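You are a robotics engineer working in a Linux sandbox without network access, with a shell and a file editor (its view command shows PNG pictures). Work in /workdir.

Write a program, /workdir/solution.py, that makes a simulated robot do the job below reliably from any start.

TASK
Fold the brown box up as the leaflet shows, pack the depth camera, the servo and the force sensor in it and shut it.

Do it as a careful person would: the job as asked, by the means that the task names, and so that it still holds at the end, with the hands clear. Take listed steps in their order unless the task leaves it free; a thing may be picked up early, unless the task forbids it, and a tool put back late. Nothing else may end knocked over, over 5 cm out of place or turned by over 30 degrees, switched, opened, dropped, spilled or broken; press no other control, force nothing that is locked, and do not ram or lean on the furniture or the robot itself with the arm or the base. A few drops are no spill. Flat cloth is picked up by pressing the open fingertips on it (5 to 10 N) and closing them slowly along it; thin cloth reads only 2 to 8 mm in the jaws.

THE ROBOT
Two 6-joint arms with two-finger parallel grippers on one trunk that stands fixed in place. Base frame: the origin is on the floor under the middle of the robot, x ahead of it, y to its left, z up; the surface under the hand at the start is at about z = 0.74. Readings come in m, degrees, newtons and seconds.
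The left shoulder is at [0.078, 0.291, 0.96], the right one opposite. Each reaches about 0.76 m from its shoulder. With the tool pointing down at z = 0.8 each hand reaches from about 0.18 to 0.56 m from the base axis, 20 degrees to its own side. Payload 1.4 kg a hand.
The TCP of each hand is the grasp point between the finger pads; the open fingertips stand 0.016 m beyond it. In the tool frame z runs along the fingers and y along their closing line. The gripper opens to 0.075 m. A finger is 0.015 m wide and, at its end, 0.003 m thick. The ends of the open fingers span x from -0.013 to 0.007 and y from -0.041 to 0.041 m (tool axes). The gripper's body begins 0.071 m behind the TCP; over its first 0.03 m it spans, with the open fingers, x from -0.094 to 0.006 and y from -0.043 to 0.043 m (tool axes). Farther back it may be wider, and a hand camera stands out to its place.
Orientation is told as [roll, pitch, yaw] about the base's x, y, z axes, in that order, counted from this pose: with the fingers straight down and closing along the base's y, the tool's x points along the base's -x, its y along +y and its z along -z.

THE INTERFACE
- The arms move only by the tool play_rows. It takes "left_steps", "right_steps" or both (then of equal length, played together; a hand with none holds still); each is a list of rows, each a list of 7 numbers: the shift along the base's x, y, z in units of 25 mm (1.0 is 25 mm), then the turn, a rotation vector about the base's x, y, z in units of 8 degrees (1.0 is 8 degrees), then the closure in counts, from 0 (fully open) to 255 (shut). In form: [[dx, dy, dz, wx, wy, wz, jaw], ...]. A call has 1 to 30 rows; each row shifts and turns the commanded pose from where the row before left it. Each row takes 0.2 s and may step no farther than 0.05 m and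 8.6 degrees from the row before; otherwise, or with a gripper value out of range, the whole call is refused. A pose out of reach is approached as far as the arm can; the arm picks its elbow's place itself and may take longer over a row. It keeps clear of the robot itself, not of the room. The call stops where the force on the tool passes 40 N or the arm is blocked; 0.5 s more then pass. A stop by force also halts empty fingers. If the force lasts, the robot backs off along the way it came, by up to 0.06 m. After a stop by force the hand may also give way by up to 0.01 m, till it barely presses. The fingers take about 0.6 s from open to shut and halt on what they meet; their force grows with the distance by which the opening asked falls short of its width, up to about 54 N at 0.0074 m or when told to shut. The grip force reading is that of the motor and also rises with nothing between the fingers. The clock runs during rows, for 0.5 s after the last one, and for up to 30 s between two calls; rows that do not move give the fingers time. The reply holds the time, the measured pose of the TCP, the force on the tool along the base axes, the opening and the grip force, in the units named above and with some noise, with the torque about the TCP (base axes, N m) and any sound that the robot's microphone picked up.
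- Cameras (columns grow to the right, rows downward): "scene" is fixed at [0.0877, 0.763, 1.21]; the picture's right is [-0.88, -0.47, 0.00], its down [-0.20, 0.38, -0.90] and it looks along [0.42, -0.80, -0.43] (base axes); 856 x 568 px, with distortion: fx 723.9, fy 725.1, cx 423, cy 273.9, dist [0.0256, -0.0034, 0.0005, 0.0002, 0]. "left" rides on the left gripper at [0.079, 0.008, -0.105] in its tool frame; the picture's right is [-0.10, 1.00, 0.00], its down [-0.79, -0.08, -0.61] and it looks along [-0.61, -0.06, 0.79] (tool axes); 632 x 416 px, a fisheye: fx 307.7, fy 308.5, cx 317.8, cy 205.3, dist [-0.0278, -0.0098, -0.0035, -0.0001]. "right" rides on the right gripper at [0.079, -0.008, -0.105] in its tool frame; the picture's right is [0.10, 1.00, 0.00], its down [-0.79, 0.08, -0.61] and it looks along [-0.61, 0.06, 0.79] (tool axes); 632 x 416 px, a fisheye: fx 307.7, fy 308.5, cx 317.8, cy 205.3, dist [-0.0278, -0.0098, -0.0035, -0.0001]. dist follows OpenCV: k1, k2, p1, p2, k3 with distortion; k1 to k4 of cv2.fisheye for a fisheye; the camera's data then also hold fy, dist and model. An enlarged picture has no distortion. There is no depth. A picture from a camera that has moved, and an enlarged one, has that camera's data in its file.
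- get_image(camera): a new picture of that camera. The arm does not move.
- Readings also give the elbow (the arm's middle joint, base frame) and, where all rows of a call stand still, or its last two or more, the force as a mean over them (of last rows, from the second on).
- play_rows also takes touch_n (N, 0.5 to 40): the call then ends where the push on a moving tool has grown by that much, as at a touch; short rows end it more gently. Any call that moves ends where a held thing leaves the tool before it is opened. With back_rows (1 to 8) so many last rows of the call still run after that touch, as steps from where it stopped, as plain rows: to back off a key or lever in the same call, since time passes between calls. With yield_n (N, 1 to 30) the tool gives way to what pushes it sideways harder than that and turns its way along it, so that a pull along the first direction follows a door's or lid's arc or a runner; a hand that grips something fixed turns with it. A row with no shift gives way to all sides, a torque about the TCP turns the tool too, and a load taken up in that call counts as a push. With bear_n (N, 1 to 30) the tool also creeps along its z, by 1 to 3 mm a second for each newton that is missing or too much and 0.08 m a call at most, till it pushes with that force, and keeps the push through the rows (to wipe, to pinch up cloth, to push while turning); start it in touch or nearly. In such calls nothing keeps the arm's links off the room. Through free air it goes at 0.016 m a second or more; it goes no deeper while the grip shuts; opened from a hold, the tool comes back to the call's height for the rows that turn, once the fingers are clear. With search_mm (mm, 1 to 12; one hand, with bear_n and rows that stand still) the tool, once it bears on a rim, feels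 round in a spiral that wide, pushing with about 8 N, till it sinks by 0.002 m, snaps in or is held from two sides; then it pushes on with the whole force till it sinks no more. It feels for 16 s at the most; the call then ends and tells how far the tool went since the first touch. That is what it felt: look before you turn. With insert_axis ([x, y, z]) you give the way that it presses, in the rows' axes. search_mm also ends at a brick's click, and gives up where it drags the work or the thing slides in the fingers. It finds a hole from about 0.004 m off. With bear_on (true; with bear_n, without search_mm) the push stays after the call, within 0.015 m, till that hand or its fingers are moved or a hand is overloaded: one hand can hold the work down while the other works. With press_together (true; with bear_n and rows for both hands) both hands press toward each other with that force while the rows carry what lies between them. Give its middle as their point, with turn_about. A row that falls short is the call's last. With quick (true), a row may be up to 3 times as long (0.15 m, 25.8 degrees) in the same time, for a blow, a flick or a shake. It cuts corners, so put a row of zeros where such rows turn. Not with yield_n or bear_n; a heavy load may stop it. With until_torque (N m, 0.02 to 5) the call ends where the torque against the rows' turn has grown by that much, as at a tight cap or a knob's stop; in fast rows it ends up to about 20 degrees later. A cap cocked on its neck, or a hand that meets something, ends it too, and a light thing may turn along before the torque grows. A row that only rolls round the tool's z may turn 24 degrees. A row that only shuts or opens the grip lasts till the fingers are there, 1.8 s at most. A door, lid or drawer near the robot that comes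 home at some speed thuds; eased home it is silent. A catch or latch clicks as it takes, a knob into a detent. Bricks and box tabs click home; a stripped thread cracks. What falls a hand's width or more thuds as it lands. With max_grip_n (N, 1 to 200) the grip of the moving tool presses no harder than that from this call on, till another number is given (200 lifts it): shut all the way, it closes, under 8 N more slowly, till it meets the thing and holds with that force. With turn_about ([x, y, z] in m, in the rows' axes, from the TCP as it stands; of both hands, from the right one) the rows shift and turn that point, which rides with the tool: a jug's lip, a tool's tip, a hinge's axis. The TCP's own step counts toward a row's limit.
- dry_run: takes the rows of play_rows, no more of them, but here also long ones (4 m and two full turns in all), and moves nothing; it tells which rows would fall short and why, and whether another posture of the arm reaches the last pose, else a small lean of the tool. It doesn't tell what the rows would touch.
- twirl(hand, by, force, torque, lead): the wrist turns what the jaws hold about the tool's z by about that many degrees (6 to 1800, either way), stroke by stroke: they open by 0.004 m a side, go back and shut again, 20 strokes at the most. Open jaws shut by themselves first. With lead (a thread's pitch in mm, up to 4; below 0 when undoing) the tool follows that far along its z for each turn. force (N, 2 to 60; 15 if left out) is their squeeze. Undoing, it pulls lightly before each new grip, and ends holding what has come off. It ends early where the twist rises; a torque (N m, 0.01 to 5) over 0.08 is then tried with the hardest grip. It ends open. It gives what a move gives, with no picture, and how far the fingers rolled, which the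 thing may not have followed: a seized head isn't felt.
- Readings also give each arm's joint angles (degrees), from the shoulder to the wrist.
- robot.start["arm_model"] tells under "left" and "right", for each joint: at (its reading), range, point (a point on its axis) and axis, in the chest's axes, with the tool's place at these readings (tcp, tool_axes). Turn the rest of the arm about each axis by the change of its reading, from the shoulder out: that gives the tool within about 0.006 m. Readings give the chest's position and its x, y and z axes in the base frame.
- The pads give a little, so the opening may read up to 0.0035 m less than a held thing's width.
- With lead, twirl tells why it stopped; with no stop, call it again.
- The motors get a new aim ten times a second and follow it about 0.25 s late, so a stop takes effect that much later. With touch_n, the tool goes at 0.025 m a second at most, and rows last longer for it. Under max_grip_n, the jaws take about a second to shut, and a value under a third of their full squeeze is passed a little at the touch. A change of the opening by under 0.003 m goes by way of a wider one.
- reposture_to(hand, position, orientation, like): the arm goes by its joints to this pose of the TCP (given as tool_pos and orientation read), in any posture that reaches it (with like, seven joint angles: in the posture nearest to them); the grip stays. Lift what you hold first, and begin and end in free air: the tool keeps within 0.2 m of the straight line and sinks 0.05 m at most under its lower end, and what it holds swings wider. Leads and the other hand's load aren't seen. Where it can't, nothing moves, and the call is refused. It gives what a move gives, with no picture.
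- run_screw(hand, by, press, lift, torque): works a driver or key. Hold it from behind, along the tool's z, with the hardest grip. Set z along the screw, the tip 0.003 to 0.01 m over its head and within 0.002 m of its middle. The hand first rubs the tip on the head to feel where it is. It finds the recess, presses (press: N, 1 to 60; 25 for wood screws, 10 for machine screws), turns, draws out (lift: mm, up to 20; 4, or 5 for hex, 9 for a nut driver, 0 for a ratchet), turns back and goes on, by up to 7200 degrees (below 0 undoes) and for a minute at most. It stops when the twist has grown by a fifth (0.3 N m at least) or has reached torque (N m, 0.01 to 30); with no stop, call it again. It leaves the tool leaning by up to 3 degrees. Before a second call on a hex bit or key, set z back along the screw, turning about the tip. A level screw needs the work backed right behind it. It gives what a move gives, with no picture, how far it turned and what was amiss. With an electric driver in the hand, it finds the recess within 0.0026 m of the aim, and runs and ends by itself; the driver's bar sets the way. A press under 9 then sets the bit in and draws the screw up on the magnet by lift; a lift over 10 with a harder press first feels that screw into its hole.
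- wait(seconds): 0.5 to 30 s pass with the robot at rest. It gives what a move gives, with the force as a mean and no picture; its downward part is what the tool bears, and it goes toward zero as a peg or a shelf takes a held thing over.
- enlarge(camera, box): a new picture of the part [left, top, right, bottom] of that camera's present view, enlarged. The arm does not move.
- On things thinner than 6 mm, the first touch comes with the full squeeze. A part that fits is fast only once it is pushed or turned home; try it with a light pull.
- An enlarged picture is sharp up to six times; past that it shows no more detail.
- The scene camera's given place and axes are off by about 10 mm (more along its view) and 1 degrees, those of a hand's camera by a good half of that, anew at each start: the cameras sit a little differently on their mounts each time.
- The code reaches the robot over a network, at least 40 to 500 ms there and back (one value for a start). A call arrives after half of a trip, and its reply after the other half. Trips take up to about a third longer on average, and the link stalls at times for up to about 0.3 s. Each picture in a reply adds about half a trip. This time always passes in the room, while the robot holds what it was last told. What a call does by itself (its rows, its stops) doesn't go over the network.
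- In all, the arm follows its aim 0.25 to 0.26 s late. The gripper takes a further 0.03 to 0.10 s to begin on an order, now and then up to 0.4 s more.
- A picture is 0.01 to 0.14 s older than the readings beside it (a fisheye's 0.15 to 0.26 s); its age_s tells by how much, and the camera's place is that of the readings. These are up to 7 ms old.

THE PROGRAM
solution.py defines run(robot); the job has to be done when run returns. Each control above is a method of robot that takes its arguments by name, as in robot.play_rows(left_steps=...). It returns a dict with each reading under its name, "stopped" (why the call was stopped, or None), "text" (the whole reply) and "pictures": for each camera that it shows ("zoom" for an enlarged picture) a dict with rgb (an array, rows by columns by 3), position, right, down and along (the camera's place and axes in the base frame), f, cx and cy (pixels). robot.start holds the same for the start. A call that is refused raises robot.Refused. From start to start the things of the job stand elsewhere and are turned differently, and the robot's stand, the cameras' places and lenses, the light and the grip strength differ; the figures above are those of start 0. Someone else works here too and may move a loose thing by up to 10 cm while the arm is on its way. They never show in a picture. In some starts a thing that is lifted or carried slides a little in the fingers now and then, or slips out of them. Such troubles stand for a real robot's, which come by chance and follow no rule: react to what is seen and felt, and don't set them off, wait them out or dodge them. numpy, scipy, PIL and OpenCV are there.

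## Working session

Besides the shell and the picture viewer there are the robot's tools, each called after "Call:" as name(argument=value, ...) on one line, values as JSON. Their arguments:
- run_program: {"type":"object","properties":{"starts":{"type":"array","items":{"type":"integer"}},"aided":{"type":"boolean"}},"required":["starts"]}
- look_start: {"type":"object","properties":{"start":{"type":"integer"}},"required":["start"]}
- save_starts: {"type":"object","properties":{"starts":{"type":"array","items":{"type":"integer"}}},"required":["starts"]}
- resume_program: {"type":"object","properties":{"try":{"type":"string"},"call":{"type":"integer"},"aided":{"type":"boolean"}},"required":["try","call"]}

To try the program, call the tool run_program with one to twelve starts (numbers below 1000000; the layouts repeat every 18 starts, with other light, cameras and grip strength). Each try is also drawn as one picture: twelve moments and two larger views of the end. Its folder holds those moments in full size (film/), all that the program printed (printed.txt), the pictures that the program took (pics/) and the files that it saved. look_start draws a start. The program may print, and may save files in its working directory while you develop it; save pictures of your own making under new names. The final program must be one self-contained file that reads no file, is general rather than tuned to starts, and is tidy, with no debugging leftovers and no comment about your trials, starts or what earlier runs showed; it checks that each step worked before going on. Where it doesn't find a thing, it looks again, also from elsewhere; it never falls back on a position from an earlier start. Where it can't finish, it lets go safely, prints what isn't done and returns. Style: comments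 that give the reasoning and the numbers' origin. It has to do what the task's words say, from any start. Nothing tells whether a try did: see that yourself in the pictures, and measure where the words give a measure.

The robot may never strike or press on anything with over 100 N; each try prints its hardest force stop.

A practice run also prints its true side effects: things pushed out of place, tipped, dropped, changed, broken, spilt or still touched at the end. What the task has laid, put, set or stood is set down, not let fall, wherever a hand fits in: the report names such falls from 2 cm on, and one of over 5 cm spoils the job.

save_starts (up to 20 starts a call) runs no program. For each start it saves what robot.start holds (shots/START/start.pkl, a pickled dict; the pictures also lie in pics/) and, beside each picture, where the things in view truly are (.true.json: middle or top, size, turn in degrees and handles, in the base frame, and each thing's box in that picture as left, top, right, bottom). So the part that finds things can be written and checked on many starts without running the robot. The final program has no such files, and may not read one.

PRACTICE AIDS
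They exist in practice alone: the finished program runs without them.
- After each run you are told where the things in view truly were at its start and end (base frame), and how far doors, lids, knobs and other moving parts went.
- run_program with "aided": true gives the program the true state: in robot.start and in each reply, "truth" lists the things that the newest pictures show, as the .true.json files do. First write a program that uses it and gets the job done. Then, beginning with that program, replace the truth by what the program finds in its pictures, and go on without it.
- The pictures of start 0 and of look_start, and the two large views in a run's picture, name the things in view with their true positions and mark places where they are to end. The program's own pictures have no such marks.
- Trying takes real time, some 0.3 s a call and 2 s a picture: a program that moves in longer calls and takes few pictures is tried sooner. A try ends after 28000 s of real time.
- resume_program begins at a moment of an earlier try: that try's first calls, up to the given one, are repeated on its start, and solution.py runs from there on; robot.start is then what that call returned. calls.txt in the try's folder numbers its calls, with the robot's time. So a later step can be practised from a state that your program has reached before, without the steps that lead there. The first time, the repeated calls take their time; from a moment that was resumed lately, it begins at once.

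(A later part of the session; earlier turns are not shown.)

Call:
run_program(starts=[24,25,26,27,28,29,30,31,32,33,34,35], aided=true)

```text
start 24: the program ran to its end; ended at 132 s after 72 calls; force stops 0; side effects: none; picture: runs/065_start24/film.png
truly, at the start (base frame, m): brown box middle [0.382, -0.057, 0.741], turned -156.0 degrees; depth camera middle [0.273, -0.378, 0.75], turned -25.0 degrees; brown box inside top [0.382, -0.059, 0.743], turned -156.0 degrees; servo middle [0.338, 0.31, 0.75], turned -15.0 degrees; force sensor middle [0.208, 0.145, 0.749], turned -21.0 degrees; brown box right side middle [0.278, -0.105, 0.741], turned to 0.0 degrees (shut 90.0, open 0.0); brown box inner wall middle [0.323, 0.073, 0.741], turned to 0.0 degrees (shut 90.0, open 0.0); brown box right back ear middle [0.316, -0.188, 0.741], turned to 0.0 degrees (shut 90.0, open 0.0); brown box wall top middle [0.333, 0.05, 0.741], turned to -0.0 degrees (shut 90.0, open 0.0); brown box front wall middle [0.344, 0.026, 0.741], turned to -0.0 degrees (shut 90.0, open 0.0); brown box back wall middle [0.42, -0.141, 0.741], turned to -0.0 degrees (shut 90.0, open 0.0); brown box right front ear middle [0.239, -0.019, 0.741], turned to -0.0 degrees (shut 90.0, open 0.0); brown box left front ear middle [0.447, 0.075, 0.741], turned to -0.0 degrees (shut 90.0, open 0.0); brown box right lid wing middle [0.362, -0.265, 0.741], turned to 0.0 degrees (shut 90.0, open 0.0); brown box lid middle [0.455, -0.22, 0.741], turned to -0.0 degrees (shut 90.0, open 0.0); brown box left side middle [0.486, -0.01, 0.741], turned to 0.0 degrees (shut 90.0, open 0.0)
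truly, at the end (base frame, m): brown box middle [0.382, -0.057, 0.741], turned -156.0 degrees; depth camera middle [0.273, -0.378, 0.75], turned -25.0 degrees; brown box inside top [0.382, -0.059, 0.743], turned -156.0 degrees; servo middle [0.338, 0.31, 0.75], turned -15.0 degrees; force sensor middle [0.208, 0.145, 0.749], turned -21.0 degrees; brown box back wall middle [0.42, -0.141, 0.741], turned to -0.0 degrees (shut 90.0, open 0.0); brown box lid middle [0.455, -0.22, 0.741], turned to -0.0 degrees (shut 90.0, open 0.0); brown box right back ear middle [0.316, -0.188, 0.741], turned to 0.0 degrees (shut 90.0, open 0.0); brown box right lid wing middle [0.362, -0.265, 0.741], turned to 0.0 degrees (shut 90.0, open 0.0); brown box left front ear middle [0.447, 0.075, 0.741], turned to -0.0 degrees (shut 90.0, open 0.0); brown box inner wall middle [0.323, 0.073, 0.741], turned to 0.0 degrees (shut 90.0, open 0.0); brown box lid flap middle [0.489, -0.295, 0.741], turned to 0.0 degrees (shut 90.0, open 0.0); brown box wall top middle [0.333, 0.05, 0.741], turned to -0.0 degrees (shut 90.0, open 0.0); brown box right side middle [0.278, -0.105, 0.741], turned to 0.0 degrees (shut 90.0, open 0.0); brown box left back ear middle [0.523, -0.094, 0.741], turned to 0.0 degrees (shut 90.0, open 0.0); brown box left lid wing middle [0.551, -0.18, 0.741], turned to 0.0 degrees (shut 90.0, open 0.0)
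truly, parts that move: brown box right side turns from 90 (shut) to 0 (open) degrees: 0 at the start, 0 to 0 on the way, 0 at the end; brown box inner wall turns from 90 (shut) to 0 (open) degrees: 0 at the start, 0 to 0 on the way, 0 at the end; brown box right back ear turns from 90 (shut) to 0 (open) degrees: 0 at the start, 0 to 0 on the way, 0 at the end; brown box wall top turns from 90 (shut) to 0 (open) degrees: -0 at the start, -0 to -0 on the way, -0 at the end; brown box front wall turns from 90 (shut) to 0 (open) degrees: -0 at the start, -0 to -0 on the way, -0 at the end; brown box back wall turns from 90 (shut) to 0 (open) degrees: -0 at the start, -0 to -0 on the way, -0 at the end; brown box right front ear turns from 90 (shut) to 0 (open) degrees: -0 at the start, -0 to -0 on the way, -0 at the end; brown box left front ear turns from 90 (shut) to 0 (open) degrees: -0 at the start, -0 to -0 on the way, -0 at the end

start 25: the program ran to its end; ended at 2116 s after 1327 calls; force stops 1, the hardest at 40 N; side effects: none; picture: runs/065_start25/film.png
truly, at the start (base frame, m): brown box middle [0.424, 0.095, 0.741], turned -169.0 degrees; depth camera middle [0.313, -0.358, 0.75], turned -71.0 degrees; brown box inside top [0.424, 0.094, 0.743], turned -169.0 degrees; servo middle [0.23, 0.261, 0.75], turned 149.0 degrees; force sensor middle [0.318, 0.269, 0.749], turned -122.0 degrees; brown box right back ear middle [0.329, -0.015, 0.741], turned to 0.0 degrees (shut 90.0, open 0.0); brown box right lid wing middle [0.355, -0.102, 0.741], turned to 0.0 degrees (shut 90.0, open 0.0); brown box right side middle [0.312, 0.074, 0.741], turned to 0.0 degrees (shut 90.0, open 0.0); brown box back wall middle [0.441, 0.005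, 0.741], turned to -0.0 degrees (shut 90.0, open 0.0); brown box lid middle [0.457, -0.08, 0.741], turned to -0.0 degrees (shut 90.0, open 0.0); brown box right front ear middle [0.295, 0.167, 0.741], turned to -0.0 degrees (shut 90.0, open 0.0); brown box inner wall middle [0.398, 0.236, 0.741], turned to 0.0 degrees (shut 90.0, open 0.0); brown box wall top middle [0.402, 0.211, 0.741], turned to -0.0 degrees (shut 90.0, open 0.0); brown box front wall middle [0.407, 0.186, 0.741], turned to -0.0 degrees (shut 90.0, open 0.0); brown box lid flap middle [0.472, -0.161, 0.741], turned to 0.0 degrees (shut 90.0, open 0.0); brown box left front ear middle [0.519, 0.209, 0.741], turned to -0.0 degrees (shut 90.0, open 0.0)
truly, at the end (base frame, m): brown box middle [0.406, 0.073, 0.741], turned -178.0 degrees; brown box inside top [0.406, 0.072, 0.743], turned -178.0 degrees; brown box wall top middle [0.403, 0.139, 0.787], turned to 84.9 degrees (shut 90.0, open 0.0); brown box front wall middle [0.403, 0.143, 0.764], turned to 89.4 degrees (shut 90.0, open 0.0); brown box inner wall middle [0.403, 0.136, 0.765], turned to 94.6 degrees (shut 90.0, open 0.0); brown box lid flap middle [0.403, 0.131, 0.769], turned to 86.4 degrees (shut 90.0, open 0.0); brown box right side middle [0.314, 0.07, 0.764], turned to 89.1 degrees (shut 90.0, open 0.0); brown box right lid wing middle [0.32, 0.066, 0.77], turned to 95.7 degrees (shut 90.0, open 0.0); brown box lid middle [0.406, 0.066, 0.787], turned to 92.6 degrees (shut 90.0, open 0.0)
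truly, parts that move: brown box right back ear turns from 90 (shut) to 0 (open) degrees: 0 at the start, -5.5 to 150.8 on the way, 89.4 at the end; brown box right lid wing turns from 90 (shut) to 0 (open) degrees: 0 at the start, 0 to 162 on the way, 95.7 at the end; brown box right side turns from 90 (shut) to 0 (open) degrees: 0 at the start, 0 to 134.6 on the way, 89.1 at the end; brown box back wall turns from 90 (shut) to 0 (open) degrees: -0 at the start, -0.6 to 90.6 on the way, 87.2 at the end; brown box lid turns from 90 (shut) to 0 (open) degrees: -0 at the start, -0.3 to 92.6 on the way, 92.6 at the end; brown box right front ear turns from 90 (shut) to 0 (open) degrees: -0 at the start, -3.6 to 150.8 on the way, 89.6 at the end; brown box inner wall turns from 90 (shut) to 0 (open) degrees: 0 at the start, -0.5 to 109.2 on the way, 94.6 at the end; brown box wall top turns from 90 (shut) to 0 (open) degrees: -0 at the start, -0 to 98.4 on the way, 84.9 at the end

start 26: the program ran to its end; ended at 1988 s after 1123 calls; force stops 4, the hardest at 71 N; side effects: kit is still touched; picture: runs/065_start26/film.png
truly, at the start (base frame, m): brown box middle [0.519, 0.061, 0.741], turned -154.0 degrees; depth camera middle [0.641, -0.317, 0.75], turned 135.0 degrees; brown box inside top [0.52, 0.059, 0.743], turned -154.0 degrees; servo middle [0.43, 0.274, 0.75], turned -47.0 degrees; force sensor middle [0.315, 0.235, 0.749], turned 98.0 degrees; brown box right front ear middle [0.375, 0.095, 0.741], turned to -0.0 degrees (shut 90.0, open 0.0); brown box inner wall middle [0.456, 0.189, 0.741], turned to 0.0 degrees (shut 90.0, open 0.0); brown box wall top middle [0.467, 0.166, 0.741], turned to -0.0 degrees (shut 90.0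, open 0.0); brown box right back ear middle [0.457, -0.071, 0.741], turned to 0.0 degrees (shut 90.0, open 0.0); brown box front wall middle [0.479, 0.143, 0.741], turned to -0.0 degrees (shut 90.0, open 0.0); brown box right side middle [0.416, 0.01, 0.741], turned to 0.0 degrees (shut 90.0, open 0.0); brown box right lid wing middle [0.505, -0.148, 0.741], turned to 0.0 degrees (shut 90.0, open 0.0); brown box left front ear middle [0.58, 0.196, 0.741], turned to -0.0 degrees (shut 90.0, open 0.0); brown box back wall middle [0.559, -0.022, 0.741], turned to -0.0 degrees (shut 90.0, open 0.0); brown box lid middle [0.597, -0.099, 0.741], turned to -0.0 degrees (shut 90.0, open 0.0); brown box left side middle [0.622, 0.111, 0.741], turned to 0.0 degrees (shut 90.0, open 0.0)
truly, at the end (base frame, m): brown box middle [0.441, 0.106, 0.741], turned -165.0 degrees; depth camera middle [0.641, -0.317, 0.75], turned 135.0 degrees; brown box inside top [0.441, 0.104, 0.743], turned -165.0 degrees; servo middle [0.426, 0.38, 0.75], turned -45.0 degrees; force sensor middle [0.283, 0.341, 0.749], turned 98.0 degrees; brown box inner wall middle [0.415, 0.201, 0.806], turned to 8.8 degrees (shut 90.0, open 0.0); brown box back wall middle [0.464, 0.017, 0.741], turned to 0.2 degrees (shut 90.0, open 0.0); brown box right back ear middle [0.391, 0.024, 0.767], turned to 88.0 degrees (shut 90.0, open 0.0); brown box wall top middle [0.416, 0.2, 0.781], turned to 26.8 degrees (shut 90.0, open 0.0); brown box left back ear middle [0.524, 0.061, 0.767], turned to 91.3 degrees (shut 90.0, open 0.0); brown box front wall middle [0.419, 0.186, 0.759], turned to 52.3 degrees (shut 90.0, open 0.0); brown box right side middle [0.349, 0.082, 0.764], turned to 81.5 degrees (shut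 90.0, open 0.0); brown box right front ear middle [0.36, 0.152, 0.768], turned to 91.7 degrees (shut 90.0, open 0.0); brown box left front ear middle [0.487, 0.186, 0.767], turned to 90.5 degrees (shut 90.0, open 0.0); brown box left side middle [0.532, 0.13, 0.764], turned to 83.5 degrees (shut 90.0, open 0.0); brown box lid middle [0.487, -0.066, 0.742], turned to -0.1 degrees (shut 90.0, open 0.0)
truly, parts that move: brown box right front ear turns from 90 (shut) to 0 (open) degrees: -0 at the start, -4.8 to 156.2 on the way, 91.7 at the end; brown box inner wall turns from 90 (shut) to 0 (open) degrees: 0 at the start, -0.1 to 21.8 on the way, 8.8 at the end; brown box wall top turns from 90 (shut) to 0 (open) degrees: -0 at the start, -0 to 89.2 on the way, 26.8 at the end; brown box right back ear turns from 90 (shut) to 0 (open) degrees: 0 at the start, -4.8 to 151.8 on the way, 88 at the end; brown box front wall turns from 90 (shut) to 0 (open) degrees: -0 at the start, -0.2 to 91.3 on the way, 52.3 at the end; brown box right side turns from 90 (shut) to 0 (open) degrees: 0 at the start, 0 to 136.7 on the way, 81.5 at the end; brown box right lid wing turns from 90 (shut) to 0 (open) degrees: 0 at the start, 0 to 0.4 on the way, 0.3 at the end; brown box left front ear turns from 90 (shut) to 0 (open) degrees: -0 at the start, -10.9 to 154.5 on the way, 90.5 at the end
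fold an ear in: the box is not as it was expected; looking again
roll the inner wall over: the box is not as it was expected; looking again
roll the inner wall over: the right arm was held up on its way; looking again

start 27: the program ran to its end; ended at 1057 s after 622 calls; force stops 2, the hardest at 40 N; side effects: none; picture: runs/065_start27/film.png
truly, at the start (base frame, m): brown box middle [0.448, 0.078, 0.741], turned 157.0 degrees; depth camera middle [0.549, -0.3, 0.75], turned 81.0 degrees; brown box inside top [0.448, 0.076, 0.743], turned 157.0 degrees; servo middle [0.317, 0.255, 0.75], turned -45.0 degrees; force sensor middle [0.551, 0.241, 0.749], turned 119.0 degrees; brown box right lid wing middle [0.283, -0.049, 0.741], turned to 0.0 degrees (shut 90.0, open 0.0); brown box right back ear middle [0.308, 0.037, 0.741], turned to 0.0 degrees (shut 90.0, open 0.0); brown box lid middle [0.38, -0.087, 0.741], turned to 0.0 degrees (shut 90.0, open 0.0); brown box lid flap middle [0.348, -0.163, 0.741], turned to 0.0 degrees (shut 90.0, open 0.0); brown box back wall middle [0.413, -0.007, 0.741], turned to -0.0 degrees (shut 90.0, open 0.0); brown box right side middle [0.343, 0.122, 0.741], turned to 0.0 degrees (shut 90.0, open 0.0); brown box right front ear middle [0.379, 0.209, 0.741], turned to -0.0 degrees (shut 90.0, open 0.0); brown box left lid wing middle [0.474, -0.129, 0.741], turned to 0.0 degrees (shut 90.0, open 0.0); brown box left back ear middle [0.518, -0.05, 0.741], turned to 0.0 degrees (shut 90.0, open 0.0); brown box front wall middle [0.484, 0.162, 0.741], turned to -0.0 degrees (shut 90.0, open 0.0); brown box wall top middle [0.494, 0.186, 0.741], turned to -0.0 degrees (shut 90.0, open 0.0)
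truly, at the end (base frame, m): brown box middle [0.45, 0.056, 0.741], turned 176.0 degrees; depth camera middle [0.549, -0.3, 0.75], turned 81.0 degrees; brown box inside top [0.449, 0.055, 0.743], turned 176.0 degrees; servo middle [0.308, 0.315, 0.75], turned -44.0 degrees; force sensor middle [0.485, 0.316, 0.749], turned 159.0 degrees; brown box right side middle [0.339, 0.064, 0.753], turned to 31.1 degrees (shut 90.0, open 0.0); brown box front wall middle [0.456, 0.148, 0.742], turned to 0.3 degrees (shut 90.0, open 0.0); brown box back wall middle [0.443, -0.035, 0.742], turned to 0.1 degrees (shut 90.0, open 0.0); brown box wall top middle [0.458, 0.174, 0.742], turned to 0.1 degrees (shut 90.0, open 0.0); brown box right front ear middle [0.345, 0.158, 0.753], turned to -0.0 degrees (shut 90.0, open 0.0); brown box right back ear middle [0.333, -0.027, 0.753], turned to 0.0 degrees (shut 90.0, open 0.0); brown box left side middle [0.563, 0.049, 0.742], turned to 0.2 degrees (shut 90.0, open 0.0); brown box inner wall middle [0.459, 0.199, 0.742], turned to -0.1 degrees (shut 90.0, open 0.0); brown box left back ear middle [0.557, -0.042, 0.742], turned to 0.3 degrees (shut 90.0, open 0.0); brown box left front ear middle [0.57, 0.143, 0.742], turned to 0.2 degrees (shut 90.0, open 0.0); brown box lid middle [0.438, -0.122, 0.742], turned to -0.1 degrees (shut 90.0, open 0.0)
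truly, parts that move: brown box right lid wing turns from 90 (shut) to 0 (open) degrees: 0 at the start, 0 to 0.4 on the way, 0.4 at the end; brown box right back ear turns from 90 (shut) to 0 (open) degrees: 0 at the start, 0 to 0.1 on the way, 0 at the end; brown box lid turns from 90 (shut) to 0 (open) degrees: 0 at the start, -0.3 to 0.2 on the way, -0.1 at the end; brown box lid flap turns from 90 (shut) to 0 (open) degrees: 0 at the start, 0 to 0.2 on the way, 0.2 at the end; brown box back wall turns from 90 (shut) to 0 (open) degrees: -0 at the start, -0.2 to 0.3 on the way, 0.1 at the end; brown box right side turns from 90 (shut) to 0 (open) degrees: 0 at the start, 0 to 57.9 on the way, 31.1 at the end; brown box right front ear turns from 90 (shut) to 0 (open) degrees: -0 at the start, -0 to 0.1 on the way, -0 at the end; brown box left lid wing turns from 90 (shut) to 0 (open) degrees: 0 at the start, 0 to 0.3 on the way, 0.3 at the end

start 28: the program ran to its end; ended at 1351 s after 743 calls; force stops 0; side effects: none; picture: runs/065_start28/film.png
truly, at the start (base frame, m): brown box middle [0.493, 0.011, 0.741], turned 176.0 degrees; depth camera middle [0.416, -0.321, 0.75], turned 99.0 degrees; brown box inside top [0.493, 0.009, 0.743], turned 176.0 degrees; servo middle [0.582, 0.249, 0.75], turned 117.0 degrees; force sensor middle [0.451, 0.274, 0.749], turned -155.0 degrees; brown box right front ear middle [0.386, 0.113, 0.741], turned to -0.0 degrees (shut 90.0, open 0.0); brown box right back ear middle [0.373, -0.072, 0.741], turned to 0.0 degrees (shut 90.0, open 0.0); brown box inner wall middle [0.503, 0.154, 0.741], turned to 0.0 degrees (shut 90.0, open 0.0); brown box wall top middle [0.501, 0.128, 0.741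], turned to -0.0 degrees (shut 90.0, open 0.0); brown box right side middle [0.379, 0.019, 0.741], turned to 0.0 degrees (shut 90.0, open 0.0); brown box right lid wing middle [0.376, -0.162, 0.741], turned to 0.0 degrees (shut 90.0, open 0.0); brown box front wall middle [0.499, 0.102, 0.741], turned to -0.0 degrees (shut 90.0, open 0.0); brown box back wall middle [0.486, -0.081, 0.741], turned to -0.0 degrees (shut 90.0, open 0.0); brown box lid middle [0.48, -0.167, 0.741], turned to -0.0 degrees (shut 90.0, open 0.0); brown box left front ear middle [0.613, 0.097, 0.741], turned to -0.0 degrees (shut 90.0, open 0.0); brown box lid flap middle [0.474, -0.249, 0.741], turned to 0.0 degrees (shut 90.0, open 0.0)
truly, at the end (base frame, m): brown box middle [0.425, 0.051, 0.742], turned -179.0 degrees; depth camera middle [0.416, -0.321, 0.75], turned 99.0 degrees; brown box inside top [0.425, 0.05, 0.743], turned -179.0 degrees; servo middle [0.623, 0.33, 0.75], turned 113.0 degrees; force sensor middle [0.444, 0.325, 0.749], turned -155.0 degrees; brown box wall top middle [0.423, 0.157, 0.772], turned to 53.3 degrees (shut 90.0, open 0.0); brown box inner wall middle [0.424, 0.137, 0.785], turned to 62.8 degrees (shut 90.0, open 0.0); brown box front wall middle [0.424, 0.139, 0.755], turned to 36.0 degrees (shut 90.0, open 0.0); brown box left front ear middle [0.49, 0.119, 0.767], turned to 86.8 degrees (shut 90.0, open 0.0); brown box right front ear middle [0.359, 0.117, 0.767], turned to 87.8 degrees (shut 90.0, open 0.0); brown box left side middle [0.519, 0.052, 0.764], turned to 83.2 degrees (shut 90.0, open 0.0); brown box right side middle [0.331, 0.05, 0.764], turned to 84.6 degrees (shut 90.0, open 0.0); brown box left back ear middle [0.494, -0.014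, 0.767], turned to 88.7 degrees (shut 90.0, open 0.0); brown box right back ear middle [0.357, -0.017, 0.766], turned to 86.5 degrees (shut 90.0, open 0.0); brown box back wall middle [0.426, -0.041, 0.742], turned to -0.1 degrees (shut 90.0, open 0.0); brown box lid middle [0.427, -0.127, 0.742], turned to 0.1 degrees (shut 90.0, open 0.0)
truly, parts that move: brown box right front ear turns from 90 (shut) to 0 (open) degrees: -0 at the start, -14.8 to 153.6 on the way, 87.8 at the end; brown box right back ear turns from 90 (shut) to 0 (open) degrees: 0 at the start, -14.7 to 148.6 on the way, 86.5 at the end; brown box inner wall turns from 90 (shut) to 0 (open) degrees: 0 at the start, 0 to 109 on the way, 62.8 at the end; brown box wall top turns from 90 (shut) to 0 (open) degrees: -0 at the start, -0 to 97.7 on the way, 53.3 at the end; brown box right side turns from 90 (shut) to 0 (open) degrees: 0 at the start, 0 to 141.5 on the way, 84.6 at the end; brown box right lid wing turns from 90 (shut) to 0 (open) degrees: 0 at the start, 0 to 0.3 on the way, 0.2 at the end; brown box front wall turns from 90 (shut) to 0 (open) degrees: -0 at the start, -0.2 to 90.8 on the way, 36 at the end; brown box back wall turns from 90 (shut) to 0 (open) degrees: -0 at the start, -0.6 to 0.8 on the way, -0.1 at the end
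click the tabs home: the box is not as it was expected; looking again

start 29: the program ran to its end; ended at 2201 s after 1358 calls; force stops 9, the hardest at 48 N; side effects: none; picture: runs/065_start29/film.png
truly, at the start (base frame, m): brown box middle [0.453, -0.004, 0.741], turned -24.0 degrees; depth camera middle [0.295, -0.354, 0.75], turned -50.0 degrees; brown box inside top [0.453, -0.002, 0.743], turned -24.0 degrees; servo middle [0.266, 0.202, 0.75], turned 32.0 degrees; force sensor middle [0.45, 0.329, 0.749], turned -95.0 degrees; brown box left back ear middle [0.385, 0.126, 0.741], turned to 0.0 degrees (shut 90.0, open 0.0); brown box left lid wing middle [0.43, 0.204, 0.741], turned to 0.0 degrees (shut 90.0, open 0.0); brown box left side middle [0.348, 0.042, 0.741], turned to 0.0 degrees (shut 90.0, open 0.0); brown box left front ear middle [0.31, -0.044, 0.741], turned to -0.0 degrees (shut 90.0, open 0.0); brown box inner wall middle [0.395, -0.135, 0.741], turned to 0.0 degrees (shut 90.0, open 0.0); brown box back wall middle [0.489, 0.081, 0.741], turned to -0.0 degrees (shut 90.0, open 0.0); brown box lid middle [0.524, 0.16, 0.741], turned to -0.0 degrees (shut 90.0, open 0.0); brown box wall top middle [0.406, -0.111, 0.741], turned to -0.0 degrees (shut 90.0, open 0.0); brown box front wall middle [0.416, -0.088, 0.741], turned to -0.0 degrees (shut 90.0, open 0.0); brown box lid flap middle [0.557, 0.235, 0.741], turned to 0.0 degrees (shut 90.0, open 0.0); brown box right front ear middle [0.52, -0.136, 0.741], turned to -0.0 degrees (shut 90.0, open 0.0)
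truly, at the end (base frame, m): brown box middle [0.405, -0.006, 0.742], turned 1.0 degrees; depth camera middle [0.295, -0.354, 0.75], turned -50.0 degrees; brown box inside top [0.405, -0.004, 0.743], turned 1.0 degrees; servo middle [0.285, 0.264, 0.75], turned 38.0 degrees; force sensor middle [0.45, 0.329, 0.749], turned -95.0 degrees; brown box inner wall middle [0.406, -0.093, 0.803], turned to 9.1 degrees (shut 90.0, open 0.0); brown box wall top middle [0.406, -0.103, 0.78], turned to 52.9 degrees (shut 90.0, open 0.0); brown box front wall middle [0.406, -0.089, 0.759], turned to 50.4 degrees (shut 90.0, open 0.0); brown box lid middle [0.403, 0.173, 0.742], turned to -0.0 degrees (shut 90.0, open 0.0); brown box left front ear middle [0.34, -0.072, 0.767], turned to 89.7 degrees (shut 90.0, open 0.0); brown box right front ear middle [0.475, -0.072, 0.77], turned to 87.8 degrees (shut 90.0, open 0.0); brown box lid flap middle [0.403, 0.255, 0.742], turned to 0.1 degrees (shut 90.0, open 0.0); brown box left back ear middle [0.335, 0.06, 0.767], turned to 89.9 degrees (shut 90.0, open 0.0); brown box right back ear middle [0.477, 0.061, 0.77], turned to 89.5 degrees (shut 90.0, open 0.0); brown box back wall middle [0.404, 0.086, 0.742], turned to -0.0 degrees (shut 90.0, open 0.0); brown box left lid wing middle [0.299, 0.175, 0.742], turned to 0.3 degrees (shut 90.0, open 0.0)
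truly, parts that move: brown box left back ear turns from 90 (shut) to 0 (open) degrees: 0 at the start, -18.3 to 152.5 on the way, 89.9 at the end; brown box left lid wing turns from 90 (shut) to 0 (open) degrees: 0 at the start, 0 to 0.4 on the way, 0.3 at the end; brown box left side turns from 90 (shut) to 0 (open) degrees: 0 at the start, 0 to 142.5 on the way, 83.4 at the end; brown box left front ear turns from 90 (shut) to 0 (open) degrees: -0 at the start, -18.3 to 153.4 on the way, 89.7 at the end; brown box inner wall turns from 90 (shut) to 0 (open) degrees: 0 at the start, -0.1 to 29.3 on the way, 9.1 at the end; brown box back wall turns from 90 (shut) to 0 (open) degrees: -0 at the start, -0.7 to 0.3 on the way, -0 at the end; brown box lid turns from 90 (shut) to 0 (open) degrees: -0 at the start, -0.3 to 0.2 on the way, -0 at the end; brown box wall top turns from 90 (shut) to 0 (open) degrees: -0 at the start, -0 to 98.7 on the way, 52.9 at the end
roll the inner wall over: the box is not as it was expected; looking again
roll the inner wall over: the left arm was held up on its way; looking again

start 30: the program ran to its end; ended at 2251 s after 1432 calls; force stops 5, the hardest at 40 N; side effects: none; picture: runs/065_start30/film.png
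truly, at the start (base frame, m): brown box middle [0.445, -0.088, 0.741], turned 174.0 degrees; depth camera middle [0.4, -0.495, 0.75], turned -95.0 degrees; brown box inside top [0.445, -0.09, 0.743], turned 174.0 degrees; servo middle [0.335, 0.106, 0.75], turned 89.0 degrees; force sensor middle [0.443, 0.105, 0.749], turned -168.0 degrees; brown box right front ear middle [0.341, 0.017, 0.741], turned to -0.0 degrees (shut 90.0, open 0.0); brown box inner wall middle [0.46, 0.054, 0.741], turned to 0.0 degrees (shut 90.0, open 0.0); brown box wall top middle [0.457, 0.029, 0.741], turned to -0.0 degrees (shut 90.0, open 0.0); brown box front wall middle [0.455, 0.003, 0.741], turned to -0.0 degrees (shut 90.0, open 0.0); brown box right lid wing middle [0.323, -0.258, 0.741], turned to 0.0 degrees (shut 90.0, open 0.0); brown box right side middle [0.331, -0.076, 0.741], turned to 0.0 degrees (shut 90.0, open 0.0); brown box right back ear middle [0.322, -0.167, 0.741], turned to 0.0 degrees (shut 90.0, open 0.0); brown box lid middle [0.427, -0.266, 0.741], turned to -0.0 degrees (shut 90.0, open 0.0); brown box back wall middle [0.436, -0.179, 0.741], turned to -0.0 degrees (shut 90.0, open 0.0); brown box lid flap middle [0.418, -0.347, 0.741], turned to 0.0 degrees (shut 90.0, open 0.0); brown box left front ear middle [0.568, -0.006, 0.741], turned to -0.0 degrees (shut 90.0, open 0.0)
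truly, at the end (base frame, m): brown box middle [0.632, -0.49, 0.741], turned -155.0 degrees; depth camera middle [0.4, -0.495, 0.75], turned -95.0 degrees; brown box inside top [0.633, -0.491, 0.743], turned -155.0 degrees; servo middle [0.582, -0.41, 0.75], turned 24.0 degrees; force sensor middle [0.659, -0.483, 0.752], turned 70.0 degrees; brown box wall top middle [0.604, -0.43, 0.787], turned to 83.9 degrees (shut 90.0, open 0.0); brown box right front ear middle [0.547, -0.457, 0.765], turned to 89.6 degrees (shut 90.0, open 0.0); brown box front wall middle [0.603, -0.427, 0.764], turned to 89.4 degrees (shut 90.0, open 0.0); brown box inner wall middle [0.606, -0.434, 0.765], turned to 95.1 degrees (shut 90.0, open 0.0); brown box right side middle [0.549, -0.529, 0.764], turned to 88.9 degrees (shut 90.0, open 0.0); brown box right back ear middle [0.601, -0.579, 0.764], turned to 86.5 degrees (shut 90.0, open 0.0); brown box left side middle [0.716, -0.451, 0.764], turned to 88.9 degrees (shut 90.0, open 0.0); brown box back wall middle [0.669, -0.569, 0.756], turned to 38.3 degrees (shut 90.0, open 0.0); brown box left back ear middle [0.721, -0.521, 0.764], turned to 89.3 degrees (shut 90.0, open 0.0); brown box right lid wing middle [0.618, -0.66, 0.823], turned to 95.9 degrees (shut 90.0, open 0.0); brown box lid middle [0.699, -0.631, 0.808], turned to -1.1 degrees (shut 90.0, open 0.0)
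truly, parts that move: brown box right front ear turns from 90 (shut) to 0 (open) degrees: -0 at the start, -12.1 to 148.8 on the way, 89.6 at the end; brown box inner wall turns from 90 (shut) to 0 (open) degrees: 0 at the start, 0 to 109.1 on the way, 95.1 at the end; brown box wall top turns from 90 (shut) to 0 (open) degrees: -0 at the start, -0 to 98.8 on the way, 83.9 at the end; brown box front wall turns from 90 (shut) to 0 (open) degrees: -0 at the start, -0.2 to 91.2 on the way, 89.4 at the end; brown box right lid wing turns from 90 (shut) to 0 (open) degrees: 0 at the start, 0 to 161.5 on the way, 95.9 at the end; brown box right side turns from 90 (shut) to 0 (open) degrees: 0 at the start, 0 to 140.2 on the way, 88.9 at the end; brown box right back ear turns from 90 (shut) to 0 (open) degrees: 0 at the start, -12.1 to 149.8 on the way, 86.5 at the end; brown box lid turns from 90 (shut) to 0 (open) degrees: -0 at the start, -1.1 to 10 on the way, -1.1 at the end

start 31: the program ran to its end; ended at 934 s after 638 calls; force stops 2, the hardest at 40 N; side effects: none; picture: runs/065_start31/film.png
truly, at the start (base frame, m): brown box middle [0.408, -0.126, 0.741], turned 169.0 degrees; depth camera middle [0.255, -0.418, 0.75], turned 14.0 degrees; brown box inside top [0.407, -0.127, 0.743], turned 169.0 degrees; servo middle [0.341, 0.161, 0.75], turned 70.0 degrees; force sensor middle [0.22, 0.08, 0.749], turned -134.0 degrees; brown box lid middle [0.373, -0.3, 0.741], turned to -0.0 degrees (shut 90.0, open 0.0); brown box right front ear middle [0.314, -0.011, 0.741], turned to -0.0 degrees (shut 90.0, open 0.0); brown box right lid wing middle [0.271, -0.283, 0.741], turned to 0.0 degrees (shut 90.0, open 0.0); brown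 box lid flap middle [0.357, -0.381, 0.741], turned to 0.0 degrees (shut 90.0, open 0.0); brown box back wall middle [0.39, -0.216, 0.741], turned to -0.0 degrees (shut 90.0, open 0.0); brown box right side middle [0.296, -0.103, 0.741], turned to 0.0 degrees (shut 90.0, open 0.0); brown box right back ear middle [0.278, -0.193, 0.741], turned to 0.0 degrees (shut 90.0, open 0.0); brown box left lid wing middle [0.474, -0.323, 0.741], turned to 0.0 degrees (shut 90.0, open 0.0); brown box front wall middle [0.425, -0.035, 0.741], turned to -0.0 degrees (shut 90.0, open 0.0); brown box wall top middle [0.43, -0.01, 0.741], turned to -0.0 degrees (shut 90.0, open 0.0); brown box inner wall middle [0.435, 0.015, 0.741], turned to 0.0 degrees (shut 90.0, open 0.0)
truly, at the end (base frame, m): brown box middle [0.439, 0.068, 0.741], turned 179.0 degrees; depth camera middle [0.255, -0.418, 0.75], turned 14.0 degrees; brown box inside top [0.439, 0.066, 0.743], turned 179.0 degrees; servo middle [0.278, 0.301, 0.75], turned 67.0 degrees; force sensor middle [0.378, 0.32, 0.749], turned -134.0 degrees; brown box right side middle [0.328, 0.07, 0.753], turned to 30.6 degrees (shut 90.0, open 0.0); brown box back wall middle [0.438, -0.024, 0.742], turned to 0.1 degrees (shut 90.0, open 0.0); brown box front wall middle [0.441, 0.16, 0.742], turned to 0.3 degrees (shut 90.0, open 0.0); brown box right back ear middle [0.327, -0.021, 0.753], turned to 0.1 degrees (shut 90.0, open 0.0); brown box right front ear middle [0.33, 0.164, 0.753], turned to 0.0 degrees (shut 90.0, open 0.0); brown box wall top middle [0.442, 0.186, 0.742], turned to 0.2 degrees (shut 90.0, open 0.0); brown box left side middle [0.554, 0.066, 0.742], turned to 0.3 degrees (shut 90.0, open 0.0); brown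 box inner wall middle [0.442, 0.211, 0.742], turned to 0.3 degrees (shut 90.0, open 0.0); brown box left back ear middle [0.552, -0.025, 0.742], turned to 0.3 degrees (shut 90.0, open 0.0); brown box left front ear middle [0.555, 0.16, 0.742], turned to 0.1 degrees (shut 90.0, open 0.0); brown box lid middle [0.436, -0.11, 0.742], turned to -0.1 degrees (shut 90.0, open 0.0)
truly, parts that move: brown box lid turns from 90 (shut) to 0 (open) degrees: -0 at the start, -0.2 to 0.2 on the way, -0.1 at the end; brown box right front ear turns from 90 (shut) to 0 (open) degrees: -0 at the start, -0 to 0.1 on the way, 0 at the end; brown box right lid wing turns from 90 (shut) to 0 (open) degrees: 0 at the start, 0 to 0.6 on the way, 0.4 at the end; brown box lid flap turns from 90 (shut) to 0 (open) degrees: 0 at the start, 0 to 0.5 on the way, 0.4 at the end; brown box back wall turns from 90 (shut) to 0 (open) degrees: -0 at the start, -0.3 to 0.2 on the way, 0.1 at the end; brown box right side turns from 90 (shut) to 0 (open) degrees: 0 at the start, 0 to 57.3 on the way, 30.6 at the end; brown box right back ear turns from 90 (shut) to 0 (open) degrees: 0 at the start, 0 to 0.2 on the way, 0.1 at the end; brown box left lid wing turns from 90 (shut) to 0 (open) degrees: 0 at the start, 0 to 0.3 on the way, 0.3 at the end

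start 32: the program ran to its end; ended at 2133 s after 1389 calls; force stops 2, the hardest at 40 N; side effects: none; picture: runs/065_start32/film.png
truly, at the start (base frame, m): brown box middle [0.411, 0.175, 0.741], turned -153.0 degrees; depth camera middle [0.312, -0.189, 0.75], turned 159.0 degrees; brown box inside top [0.412, 0.174, 0.743], turned -153.0 degrees; servo middle [0.294, 0.412, 0.75], turned 102.0 degrees; force sensor middle [0.386, 0.39, 0.749], turned 120.0 degrees; brown box right back ear middle [0.351, 0.042, 0.741], turned to 0.0 degrees (shut 90.0, open 0.0); brown box right side middle [0.309, 0.123, 0.741], turned to 0.0 degrees (shut 90.0, open 0.0); brown box right lid wing middle [0.401, -0.033, 0.741], turned to 0.0 degrees (shut 90.0, open 0.0); brown box inner wall middle [0.346, 0.303, 0.741], turned to 0.0 degrees (shut 90.0, open 0.0); brown box wall top middle [0.357, 0.28, 0.741], turned to -0.0 degrees (shut 90.0, open 0.0); brown box front wall middle [0.369, 0.257, 0.741], turned to -0.0 degrees (shut 90.0, open 0.0); brown box right front ear middle [0.267, 0.207, 0.741], turned to -0.0 degrees (shut 90.0, open 0.0); brown box back wall middle [0.453, 0.094, 0.741], turned to -0.0 degrees (shut 90.0, open 0.0); brown box lid middle [0.492, 0.017, 0.741], turned to -0.0 degrees (shut 90.0, open 0.0); brown box left front ear middle [0.469, 0.311, 0.741], turned to -0.0 degrees (shut 90.0, open 0.0); brown box lid flap middle [0.53, -0.056, 0.741], turned to 0.0 degrees (shut 90.0, open 0.0)
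truly, at the end (base frame, m): brown box middle [0.396, 0.072, 0.741], turned -175.0 degrees; brown box inside top [0.396, 0.071, 0.743], turned -175.0 degrees; brown box wall top middle [0.39, 0.138, 0.787], turned to 84.6 degrees (shut 90.0, open 0.0); brown box front wall middle [0.39, 0.141, 0.764], turned to 89.4 degrees (shut 90.0, open 0.0); brown box inner wall middle [0.39, 0.135, 0.765], turned to 95.1 degrees (shut 90.0, open 0.0); brown box lid flap middle [0.391, 0.13, 0.769], turned to 86.4 degrees (shut 90.0, open 0.0); brown box right side middle [0.305, 0.064, 0.764], turned to 89.1 degrees (shut 90.0, open 0.0); brown box right lid wing middle [0.311, 0.06, 0.77], turned to 92.7 degrees (shut 90.0, open 0.0); brown box lid middle [0.397, 0.065, 0.787], turned to 92.5 degrees (shut 90.0, open 0.0)
truly, parts that move: brown box right back ear turns from 90 (shut) to 0 (open) degrees: 0 at the start, -3.9 to 150.9 on the way, 89.3 at the end; brown box right side turns from 90 (shut) to 0 (open) degrees: 0 at the start, 0 to 135.1 on the way, 89.1 at the end; brown box right lid wing turns from 90 (shut) to 0 (open) degrees: 0 at the start, 0 to 157.5 on the way, 92.7 at the end; brown box inner wall turns from 90 (shut) to 0 (open) degrees: 0 at the start, -0.2 to 109.9 on the way, 95.1 at the end; brown box wall top turns from 90 (shut) to 0 (open) degrees: -0 at the start, -0 to 97.8 on the way, 84.6 at the end; brown box front wall turns from 90 (shut) to 0 (open) degrees: -0 at the start, -0.2 to 90.9 on the way, 89.4 at the end; brown box right front ear turns from 90 (shut) to 0 (open) degrees: -0 at the start, -2.7 to 153.4 on the way, 89.6 at the end; brown box back wall turns from 90 (shut) to 0 (open) degrees: -0 at the start, -0.5 to 90.6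 on the way, 87.2 at the end

start 33: the program ran to its end; ended at 2224 s after 1435 calls; force stops 2, the hardest at 40 N; side effects: none; picture: runs/065_start33/film.png
truly, at the start (base frame, m): brown box middle [0.471, 0.121, 0.741], turned 149.0 degrees; depth camera middle [0.448, -0.325, 0.75], turned 0.0 degrees; brown box inside top [0.471, 0.12, 0.743], turned 149.0 degrees; servo middle [0.664, 0.267, 0.75], turned -82.0 degrees; force sensor middle [0.397, 0.31, 0.749], turned -55.0 degrees; brown box right lid wing middle [0.289, 0.02, 0.741], turned to 0.0 degrees (shut 90.0, open 0.0); brown box lid flap middle [0.337, -0.102, 0.741], turned to 0.0 degrees (shut 90.0, open 0.0); brown box lid middle [0.379, -0.032, 0.741], turned to -0.0 degrees (shut 90.0, open 0.0); brown box right back ear middle [0.327, 0.102, 0.741], turned to 0.0 degrees (shut 90.0, open 0.0); brown box back wall middle [0.424, 0.043, 0.741], turned to -0.0 degrees (shut 90.0, open 0.0); brown box right side middle [0.374, 0.18, 0.741], turned to 0.0 degrees (shut 90.0, open 0.0); brown box left lid wing middle [0.467, -0.087, 0.741], turned to 0.0 degrees (shut 90.0, open 0.0); brown box right front ear middle [0.422, 0.261, 0.741], turned to -0.0 degrees (shut 90.0, open 0.0); brown box left back ear middle [0.522, -0.016, 0.741], turned to 0.0 degrees (shut 90.0, open 0.0); brown box front wall middle [0.519, 0.2, 0.741], turned to -0.0 degrees (shut 90.0, open 0.0); brown box wall top middle [0.532, 0.222, 0.741], turned to -0.0 degrees (shut 90.0, open 0.0)
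truly, at the end (base frame, m): brown box middle [0.401, 0.079, 0.741], turned -178.0 degrees; depth camera middle [0.408, 0.055, 0.753], turned 17.0 degrees; brown box inside top [0.401, 0.078, 0.743], turned -178.0 degrees; servo middle [0.439, 0.099, 0.753], turned 175.0 degrees; force sensor middle [0.363, 0.092, 0.752], turned -143.0 degrees; brown box lid flap middle [0.403, 0.034, 0.913], turned to 24.7 degrees (shut 90.0, open 0.0); brown box lid middle [0.404, 0.002, 0.838], turned to 55.1 degrees (shut 90.0, open 0.0); brown box wall top middle [0.398, 0.145, 0.787], turned to 83.4 degrees (shut 90.0, open 0.0); brown box right lid wing middle [0.316, 0.016, 0.836], turned to 89.0 degrees (shut 90.0, open 0.0); brown box left lid wing middle [0.491, 0.023, 0.836], turned to 89.1 degrees (shut 90.0, open 0.0); brown box front wall middle [0.398, 0.149, 0.764], turned to 89.4 degrees (shut 90.0, open 0.0); brown box inner wall middle [0.398, 0.142, 0.765], turned to 95.6 degrees (shut 90.0, open 0.0); brown box right front ear middle [0.336, 0.143, 0.763], turned to 89.6 degrees (shut 90.0, open 0.0); brown box back wall middle [0.404, -0.003, 0.759], turned to 52.4 degrees (shut 90.0, open 0.0); brown box right back ear middle [0.338, 0.011, 0.763], turned to 89.1 degrees (shut 90.0, open 0.0); brown box left back ear middle [0.469, 0.016, 0.763], turned to 88.1 degrees (shut 90.0, open 0.0)
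truly, parts that move: brown box right lid wing turns from 90 (shut) to 0 (open) degrees: 0 at the start, 0 to 157 on the way, 89 at the end; brown box lid flap turns from 90 (shut) to 0 (open) degrees: 0 at the start, 0 to 93.3 on the way, 24.7 at the end; brown box lid turns from 90 (shut) to 0 (open) degrees: -0 at the start, -0.3 to 91 on the way, 55.1 at the end; brown box right back ear turns from 90 (shut) to 0 (open) degrees: 0 at the start, -4.3 to 150.2 on the way, 89.1 at the end; brown box back wall turns from 90 (shut) to 0 (open) degrees: -0 at the start, -0.6 to 90.6 on the way, 52.4 at the end; brown box right side turns from 90 (shut) to 0 (open) degrees: 0 at the start, 0 to 136.5 on the way, 91.2 at the end; brown box left lid wing turns from 90 (shut) to 0 (open) degrees: 0 at the start, 0 to 151.7 on the way, 89.1 at the end; brown box right front ear turns from 90 (shut) to 0 (open) degrees: -0 at the start, -4.3 to 151.7 on the way, 89.6 at the end
shut the lid: the box is not as it was expected; looking again
shut the lid: the box is not as it was expected; looking again
shut the lid: the box is not as it was expected; looking again

start 34: the program ran to its end; ended at 1835 s after 1178 calls; force stops 13, the hardest at 58 N; side effects: none; picture: runs/065_start34/film.png
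truly, at the start (base frame, m): brown box middle [0.427, -0.07, 0.741], turned -154.0 degrees; depth camera middle [0.444, -0.382, 0.75], turned 73.0 degrees; brown box inside top [0.427, -0.071, 0.743], turned -154.0 degrees; servo middle [0.357, 0.274, 0.75], turned 71.0 degrees; force sensor middle [0.479, 0.184, 0.749], turned -102.0 degrees; brown box right side middle [0.324, -0.119, 0.741], turned to 0.0 degrees (shut 90.0, open 0.0); brown box right back ear middle [0.364, -0.201, 0.741], turned to 0.0 degrees (shut 90.0, open 0.0); brown box inner wall middle [0.365, 0.059, 0.741], turned to 0.0 degrees (shut 90.0, open 0.0); brown box right front ear middle [0.283, -0.034, 0.741], turned to -0.0 degrees (shut 90.0, open 0.0); brown box wall top middle [0.376, 0.037, 0.741], turned to -0.0 degrees (shut 90.0, open 0.0); brown box front wall middle [0.387, 0.013, 0.741], turned to -0.0 degrees (shut 90.0, open 0.0); brown box back wall middle [0.466, -0.152, 0.741], turned to -0.0 degrees (shut 90.0, open 0.0); brown box right lid wing middle [0.412, -0.278, 0.741], turned to 0.0 degrees (shut 90.0, open 0.0); brown box left front ear middle [0.488, 0.065, 0.741], turned to -0.0 degrees (shut 90.0, open 0.0); brown box lid middle [0.504, -0.23, 0.741], turned to -0.0 degrees (shut 90.0, open 0.0); brown box left side middle [0.53, -0.02, 0.741], turned to 0.0 degrees (shut 90.0, open 0.0)
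truly, at the end (base frame, m): brown box middle [0.391, 0.02, 0.741], turned -176.0 degrees; depth camera middle [0.444, -0.382, 0.75], turned 73.0 degrees; brown box inside top [0.392, 0.019, 0.743], turned -176.0 degrees; servo middle [0.352, 0.326, 0.75], turned 71.0 degrees; force sensor middle [0.475, 0.323, 0.749], turned -102.0 degrees; brown box inner wall middle [0.386, 0.101, 0.802], turned to 18.8 degrees (shut 90.0, open 0.0); brown box wall top middle [0.385, 0.116, 0.781], turned to 54.8 degrees (shut 90.0, open 0.0); brown box right back ear middle [0.327, -0.05, 0.767], turned to 89.1 degrees (shut 90.0, open 0.0); brown box left back ear middle [0.465, -0.041, 0.767], turned to 90.4 degrees (shut 90.0, open 0.0); brown box front wall middle [0.386, 0.103, 0.76], turned to 52.6 degrees (shut 90.0, open 0.0); brown box left front ear middle [0.454, 0.091, 0.768], turned to 89.0 degrees (shut 90.0, open 0.0); brown box back wall middle [0.397, -0.071, 0.742], turned to 0.0 degrees (shut 90.0, open 0.0); brown box right front ear middle [0.322, 0.083, 0.767], turned to 88.1 degrees (shut 90.0, open 0.0); brown box lid middle [0.403, -0.158, 0.742], turned to -0.0 degrees (shut 90.0, open 0.0); brown box right side middle [0.298, 0.014, 0.764], turned to 83.7 degrees (shut 90.0, open 0.0); brown box left side middle [0.486, 0.026, 0.764], turned to 81.6 degrees (shut 90.0, open 0.0)
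truly, parts that move: brown box right side turns from 90 (shut) to 0 (open) degrees: 0 at the start, 0 to 141.3 on the way, 83.7 at the end; brown box right back ear turns from 90 (shut) to 0 (open) degrees: 0 at the start, -14.9 to 153.8 on the way, 89.1 at the end; brown box inner wall turns from 90 (shut) to 0 (open) degrees: 0 at the start, -1.5 to 42.7 on the way, 18.8 at the end; brown box right front ear turns from 90 (shut) to 0 (open) degrees: -0 at the start, -15 to 151.1 on the way, 88.1 at the end; brown box wall top turns from 90 (shut) to 0 (open) degrees: -0 at the start, -0 to 99.5 on the way, 54.8 at the end; brown box front wall turns from 90 (shut) to 0 (open) degrees: -0 at the start, -0.1 to 91.6 on the way, 52.6 at the end; brown box back wall turns from 90 (shut) to 0 (open) degrees: -0 at the start, -0.4 to 0.7 on the way, 0 at the end; brown box right lid wing turns from 90 (shut) to 0 (open) degrees: 0 at the start, 0 to 0.4 on the way, 0.2 at the end
fold a side up: the left arm was held up on its way; looking again
roll the inner wall over: the box is not as it was expected; looking again
roll the inner wall over: the right arm was held up on its way; looking again

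start 35: the program ran to its end; ended at 2213 s after 1146 calls; force stops 2, the hardest at 40 N; side effects: none; picture: runs/065_start35/film.png
truly, at the start (base frame, m): brown box middle [0.486, 0.037, 0.741], turned 153.0 degrees; depth camera middle [0.566, -0.294, 0.75], turned 173.0 degrees; brown box inside top [0.485, 0.036, 0.743], turned 153.0 degrees; servo middle [0.688, 0.246, 0.75], turned 53.0 degrees; force sensor middle [0.47, 0.269, 0.749], turned -67.0 degrees; brown box right lid wing middle [0.311, -0.077, 0.741], turned to 0.0 degrees (shut 90.0, open 0.0); brown box lid middle [0.405, -0.122, 0.741], turned to -0.0 degrees (shut 90.0, open 0.0); brown box right back ear middle [0.343, 0.008, 0.741], turned to 0.0 degrees (shut 90.0, open 0.0); brown box lid flap middle [0.367, -0.195, 0.741], turned to 0.0 degrees (shut 90.0, open 0.0); brown box back wall middle [0.444, -0.045, 0.741], turned to -0.0 degrees (shut 90.0, open 0.0); brown box right front ear middle [0.427, 0.173, 0.741], turned to -0.0 degrees (shut 90.0, open 0.0); brown box right side middle [0.384, 0.089, 0.741], turned to 0.0 degrees (shut 90.0, open 0.0); brown box left lid wing middle [0.496, -0.171, 0.741], turned to 0.0 degrees (shut 90.0, open 0.0); brown box left back ear middle [0.546, -0.096, 0.741], turned to 0.0 degrees (shut 90.0, open 0.0); brown box front wall middle [0.527, 0.119, 0.741], turned to -0.0 degrees (shut 90.0, open 0.0); brown box wall top middle [0.539, 0.142, 0.741], turned to -0.0 degrees (shut 90.0, open 0.0)
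truly, at the end (base frame, m): brown box middle [0.455, 0.063, 0.742], turned 180.0 degrees; depth camera middle [0.566, -0.294, 0.75], turned 173.0 degrees; brown box inside top [0.455, 0.061, 0.743], turned 180.0 degrees; servo middle [0.688, 0.246, 0.75], turned 53.0 degrees; force sensor middle [0.461, 0.322, 0.749], turned -67.0 degrees; brown box right front ear middle [0.389, 0.128, 0.768], turned to 92.2 degrees (shut 90.0, open 0.0); brown box right back ear middle [0.385, -0.004, 0.767], turned to 86.0 degrees (shut 90.0, open 0.0); brown box wall top middle [0.456, 0.181, 0.742], turned to -0.1 degrees (shut 90.0, open 0.0); brown box inner wall middle [0.456, 0.206, 0.741], turned to 0.1 degrees (shut 90.0, open 0.0); brown box front wall middle [0.456, 0.155, 0.742], turned to 0.0 degrees (shut 90.0, open 0.0); brown box right side middle [0.36, 0.064, 0.764], turned to 82.0 degrees (shut 90.0, open 0.0); brown box lid middle [0.454, -0.115, 0.741], turned to 0.1 degrees (shut 90.0, open 0.0); brown box right lid wing middle [0.35, -0.117, 0.742], turned to 0.3 degrees (shut 90.0, open 0.0); brown box left front ear middle [0.527, 0.128, 0.772], turned to 90.3 degrees (shut 90.0, open 0.0); brown box back wall middle [0.454, -0.029, 0.742], turned to -0.1 degrees (shut 90.0, open 0.0); brown box left back ear middle [0.529, -0.004, 0.771], turned to 89.0 degrees (shut 90.0, open 0.0)
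truly, parts that move: brown box right lid wing turns from 90 (shut) to 0 (open) degrees: 0 at the start, 0 to 0.3 on the way, 0.3 at the end; brown box lid turns from 90 (shut) to 0 (open) degrees: -0 at the start, -0.2 to 0.2 on the way, 0.1 at the end; brown box right back ear turns from 90 (shut) to 0 (open) degrees: 0 at the start, -5.8 to 148.2 on the way, 86 at the end; brown box lid flap turns from 90 (shut) to 0 (open) degrees: 0 at the start, 0 to 0.3 on the way, 0.1 at the end; brown box back wall turns from 90 (shut) to 0 (open) degrees: -0 at the start, -0.2 to 0.2 on the way, -0.1 at the end; brown box right front ear turns from 90 (shut) to 0 (open) degrees: -0 at the start, -5.8 to 157.2 on the way, 92.2 at the end; brown box right side turns from 90 (shut) to 0 (open) degrees: 0 at the start, 0 to 137.2 on the way, 82 at the end; brown box left lid wing turns from 90 (shut) to 0 (open) degrees: 0 at the start, 0 to 0.3 on the way, 0.3 at the end
fold a side up: no posture reaches the work; looking again
square a side: the box is not as it was expected; looking again
square a side: the box is not as it was expected; looking again
square a side: the box is not as it was expected; looking again
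square a side: the box is not as it was expected; looking again
```

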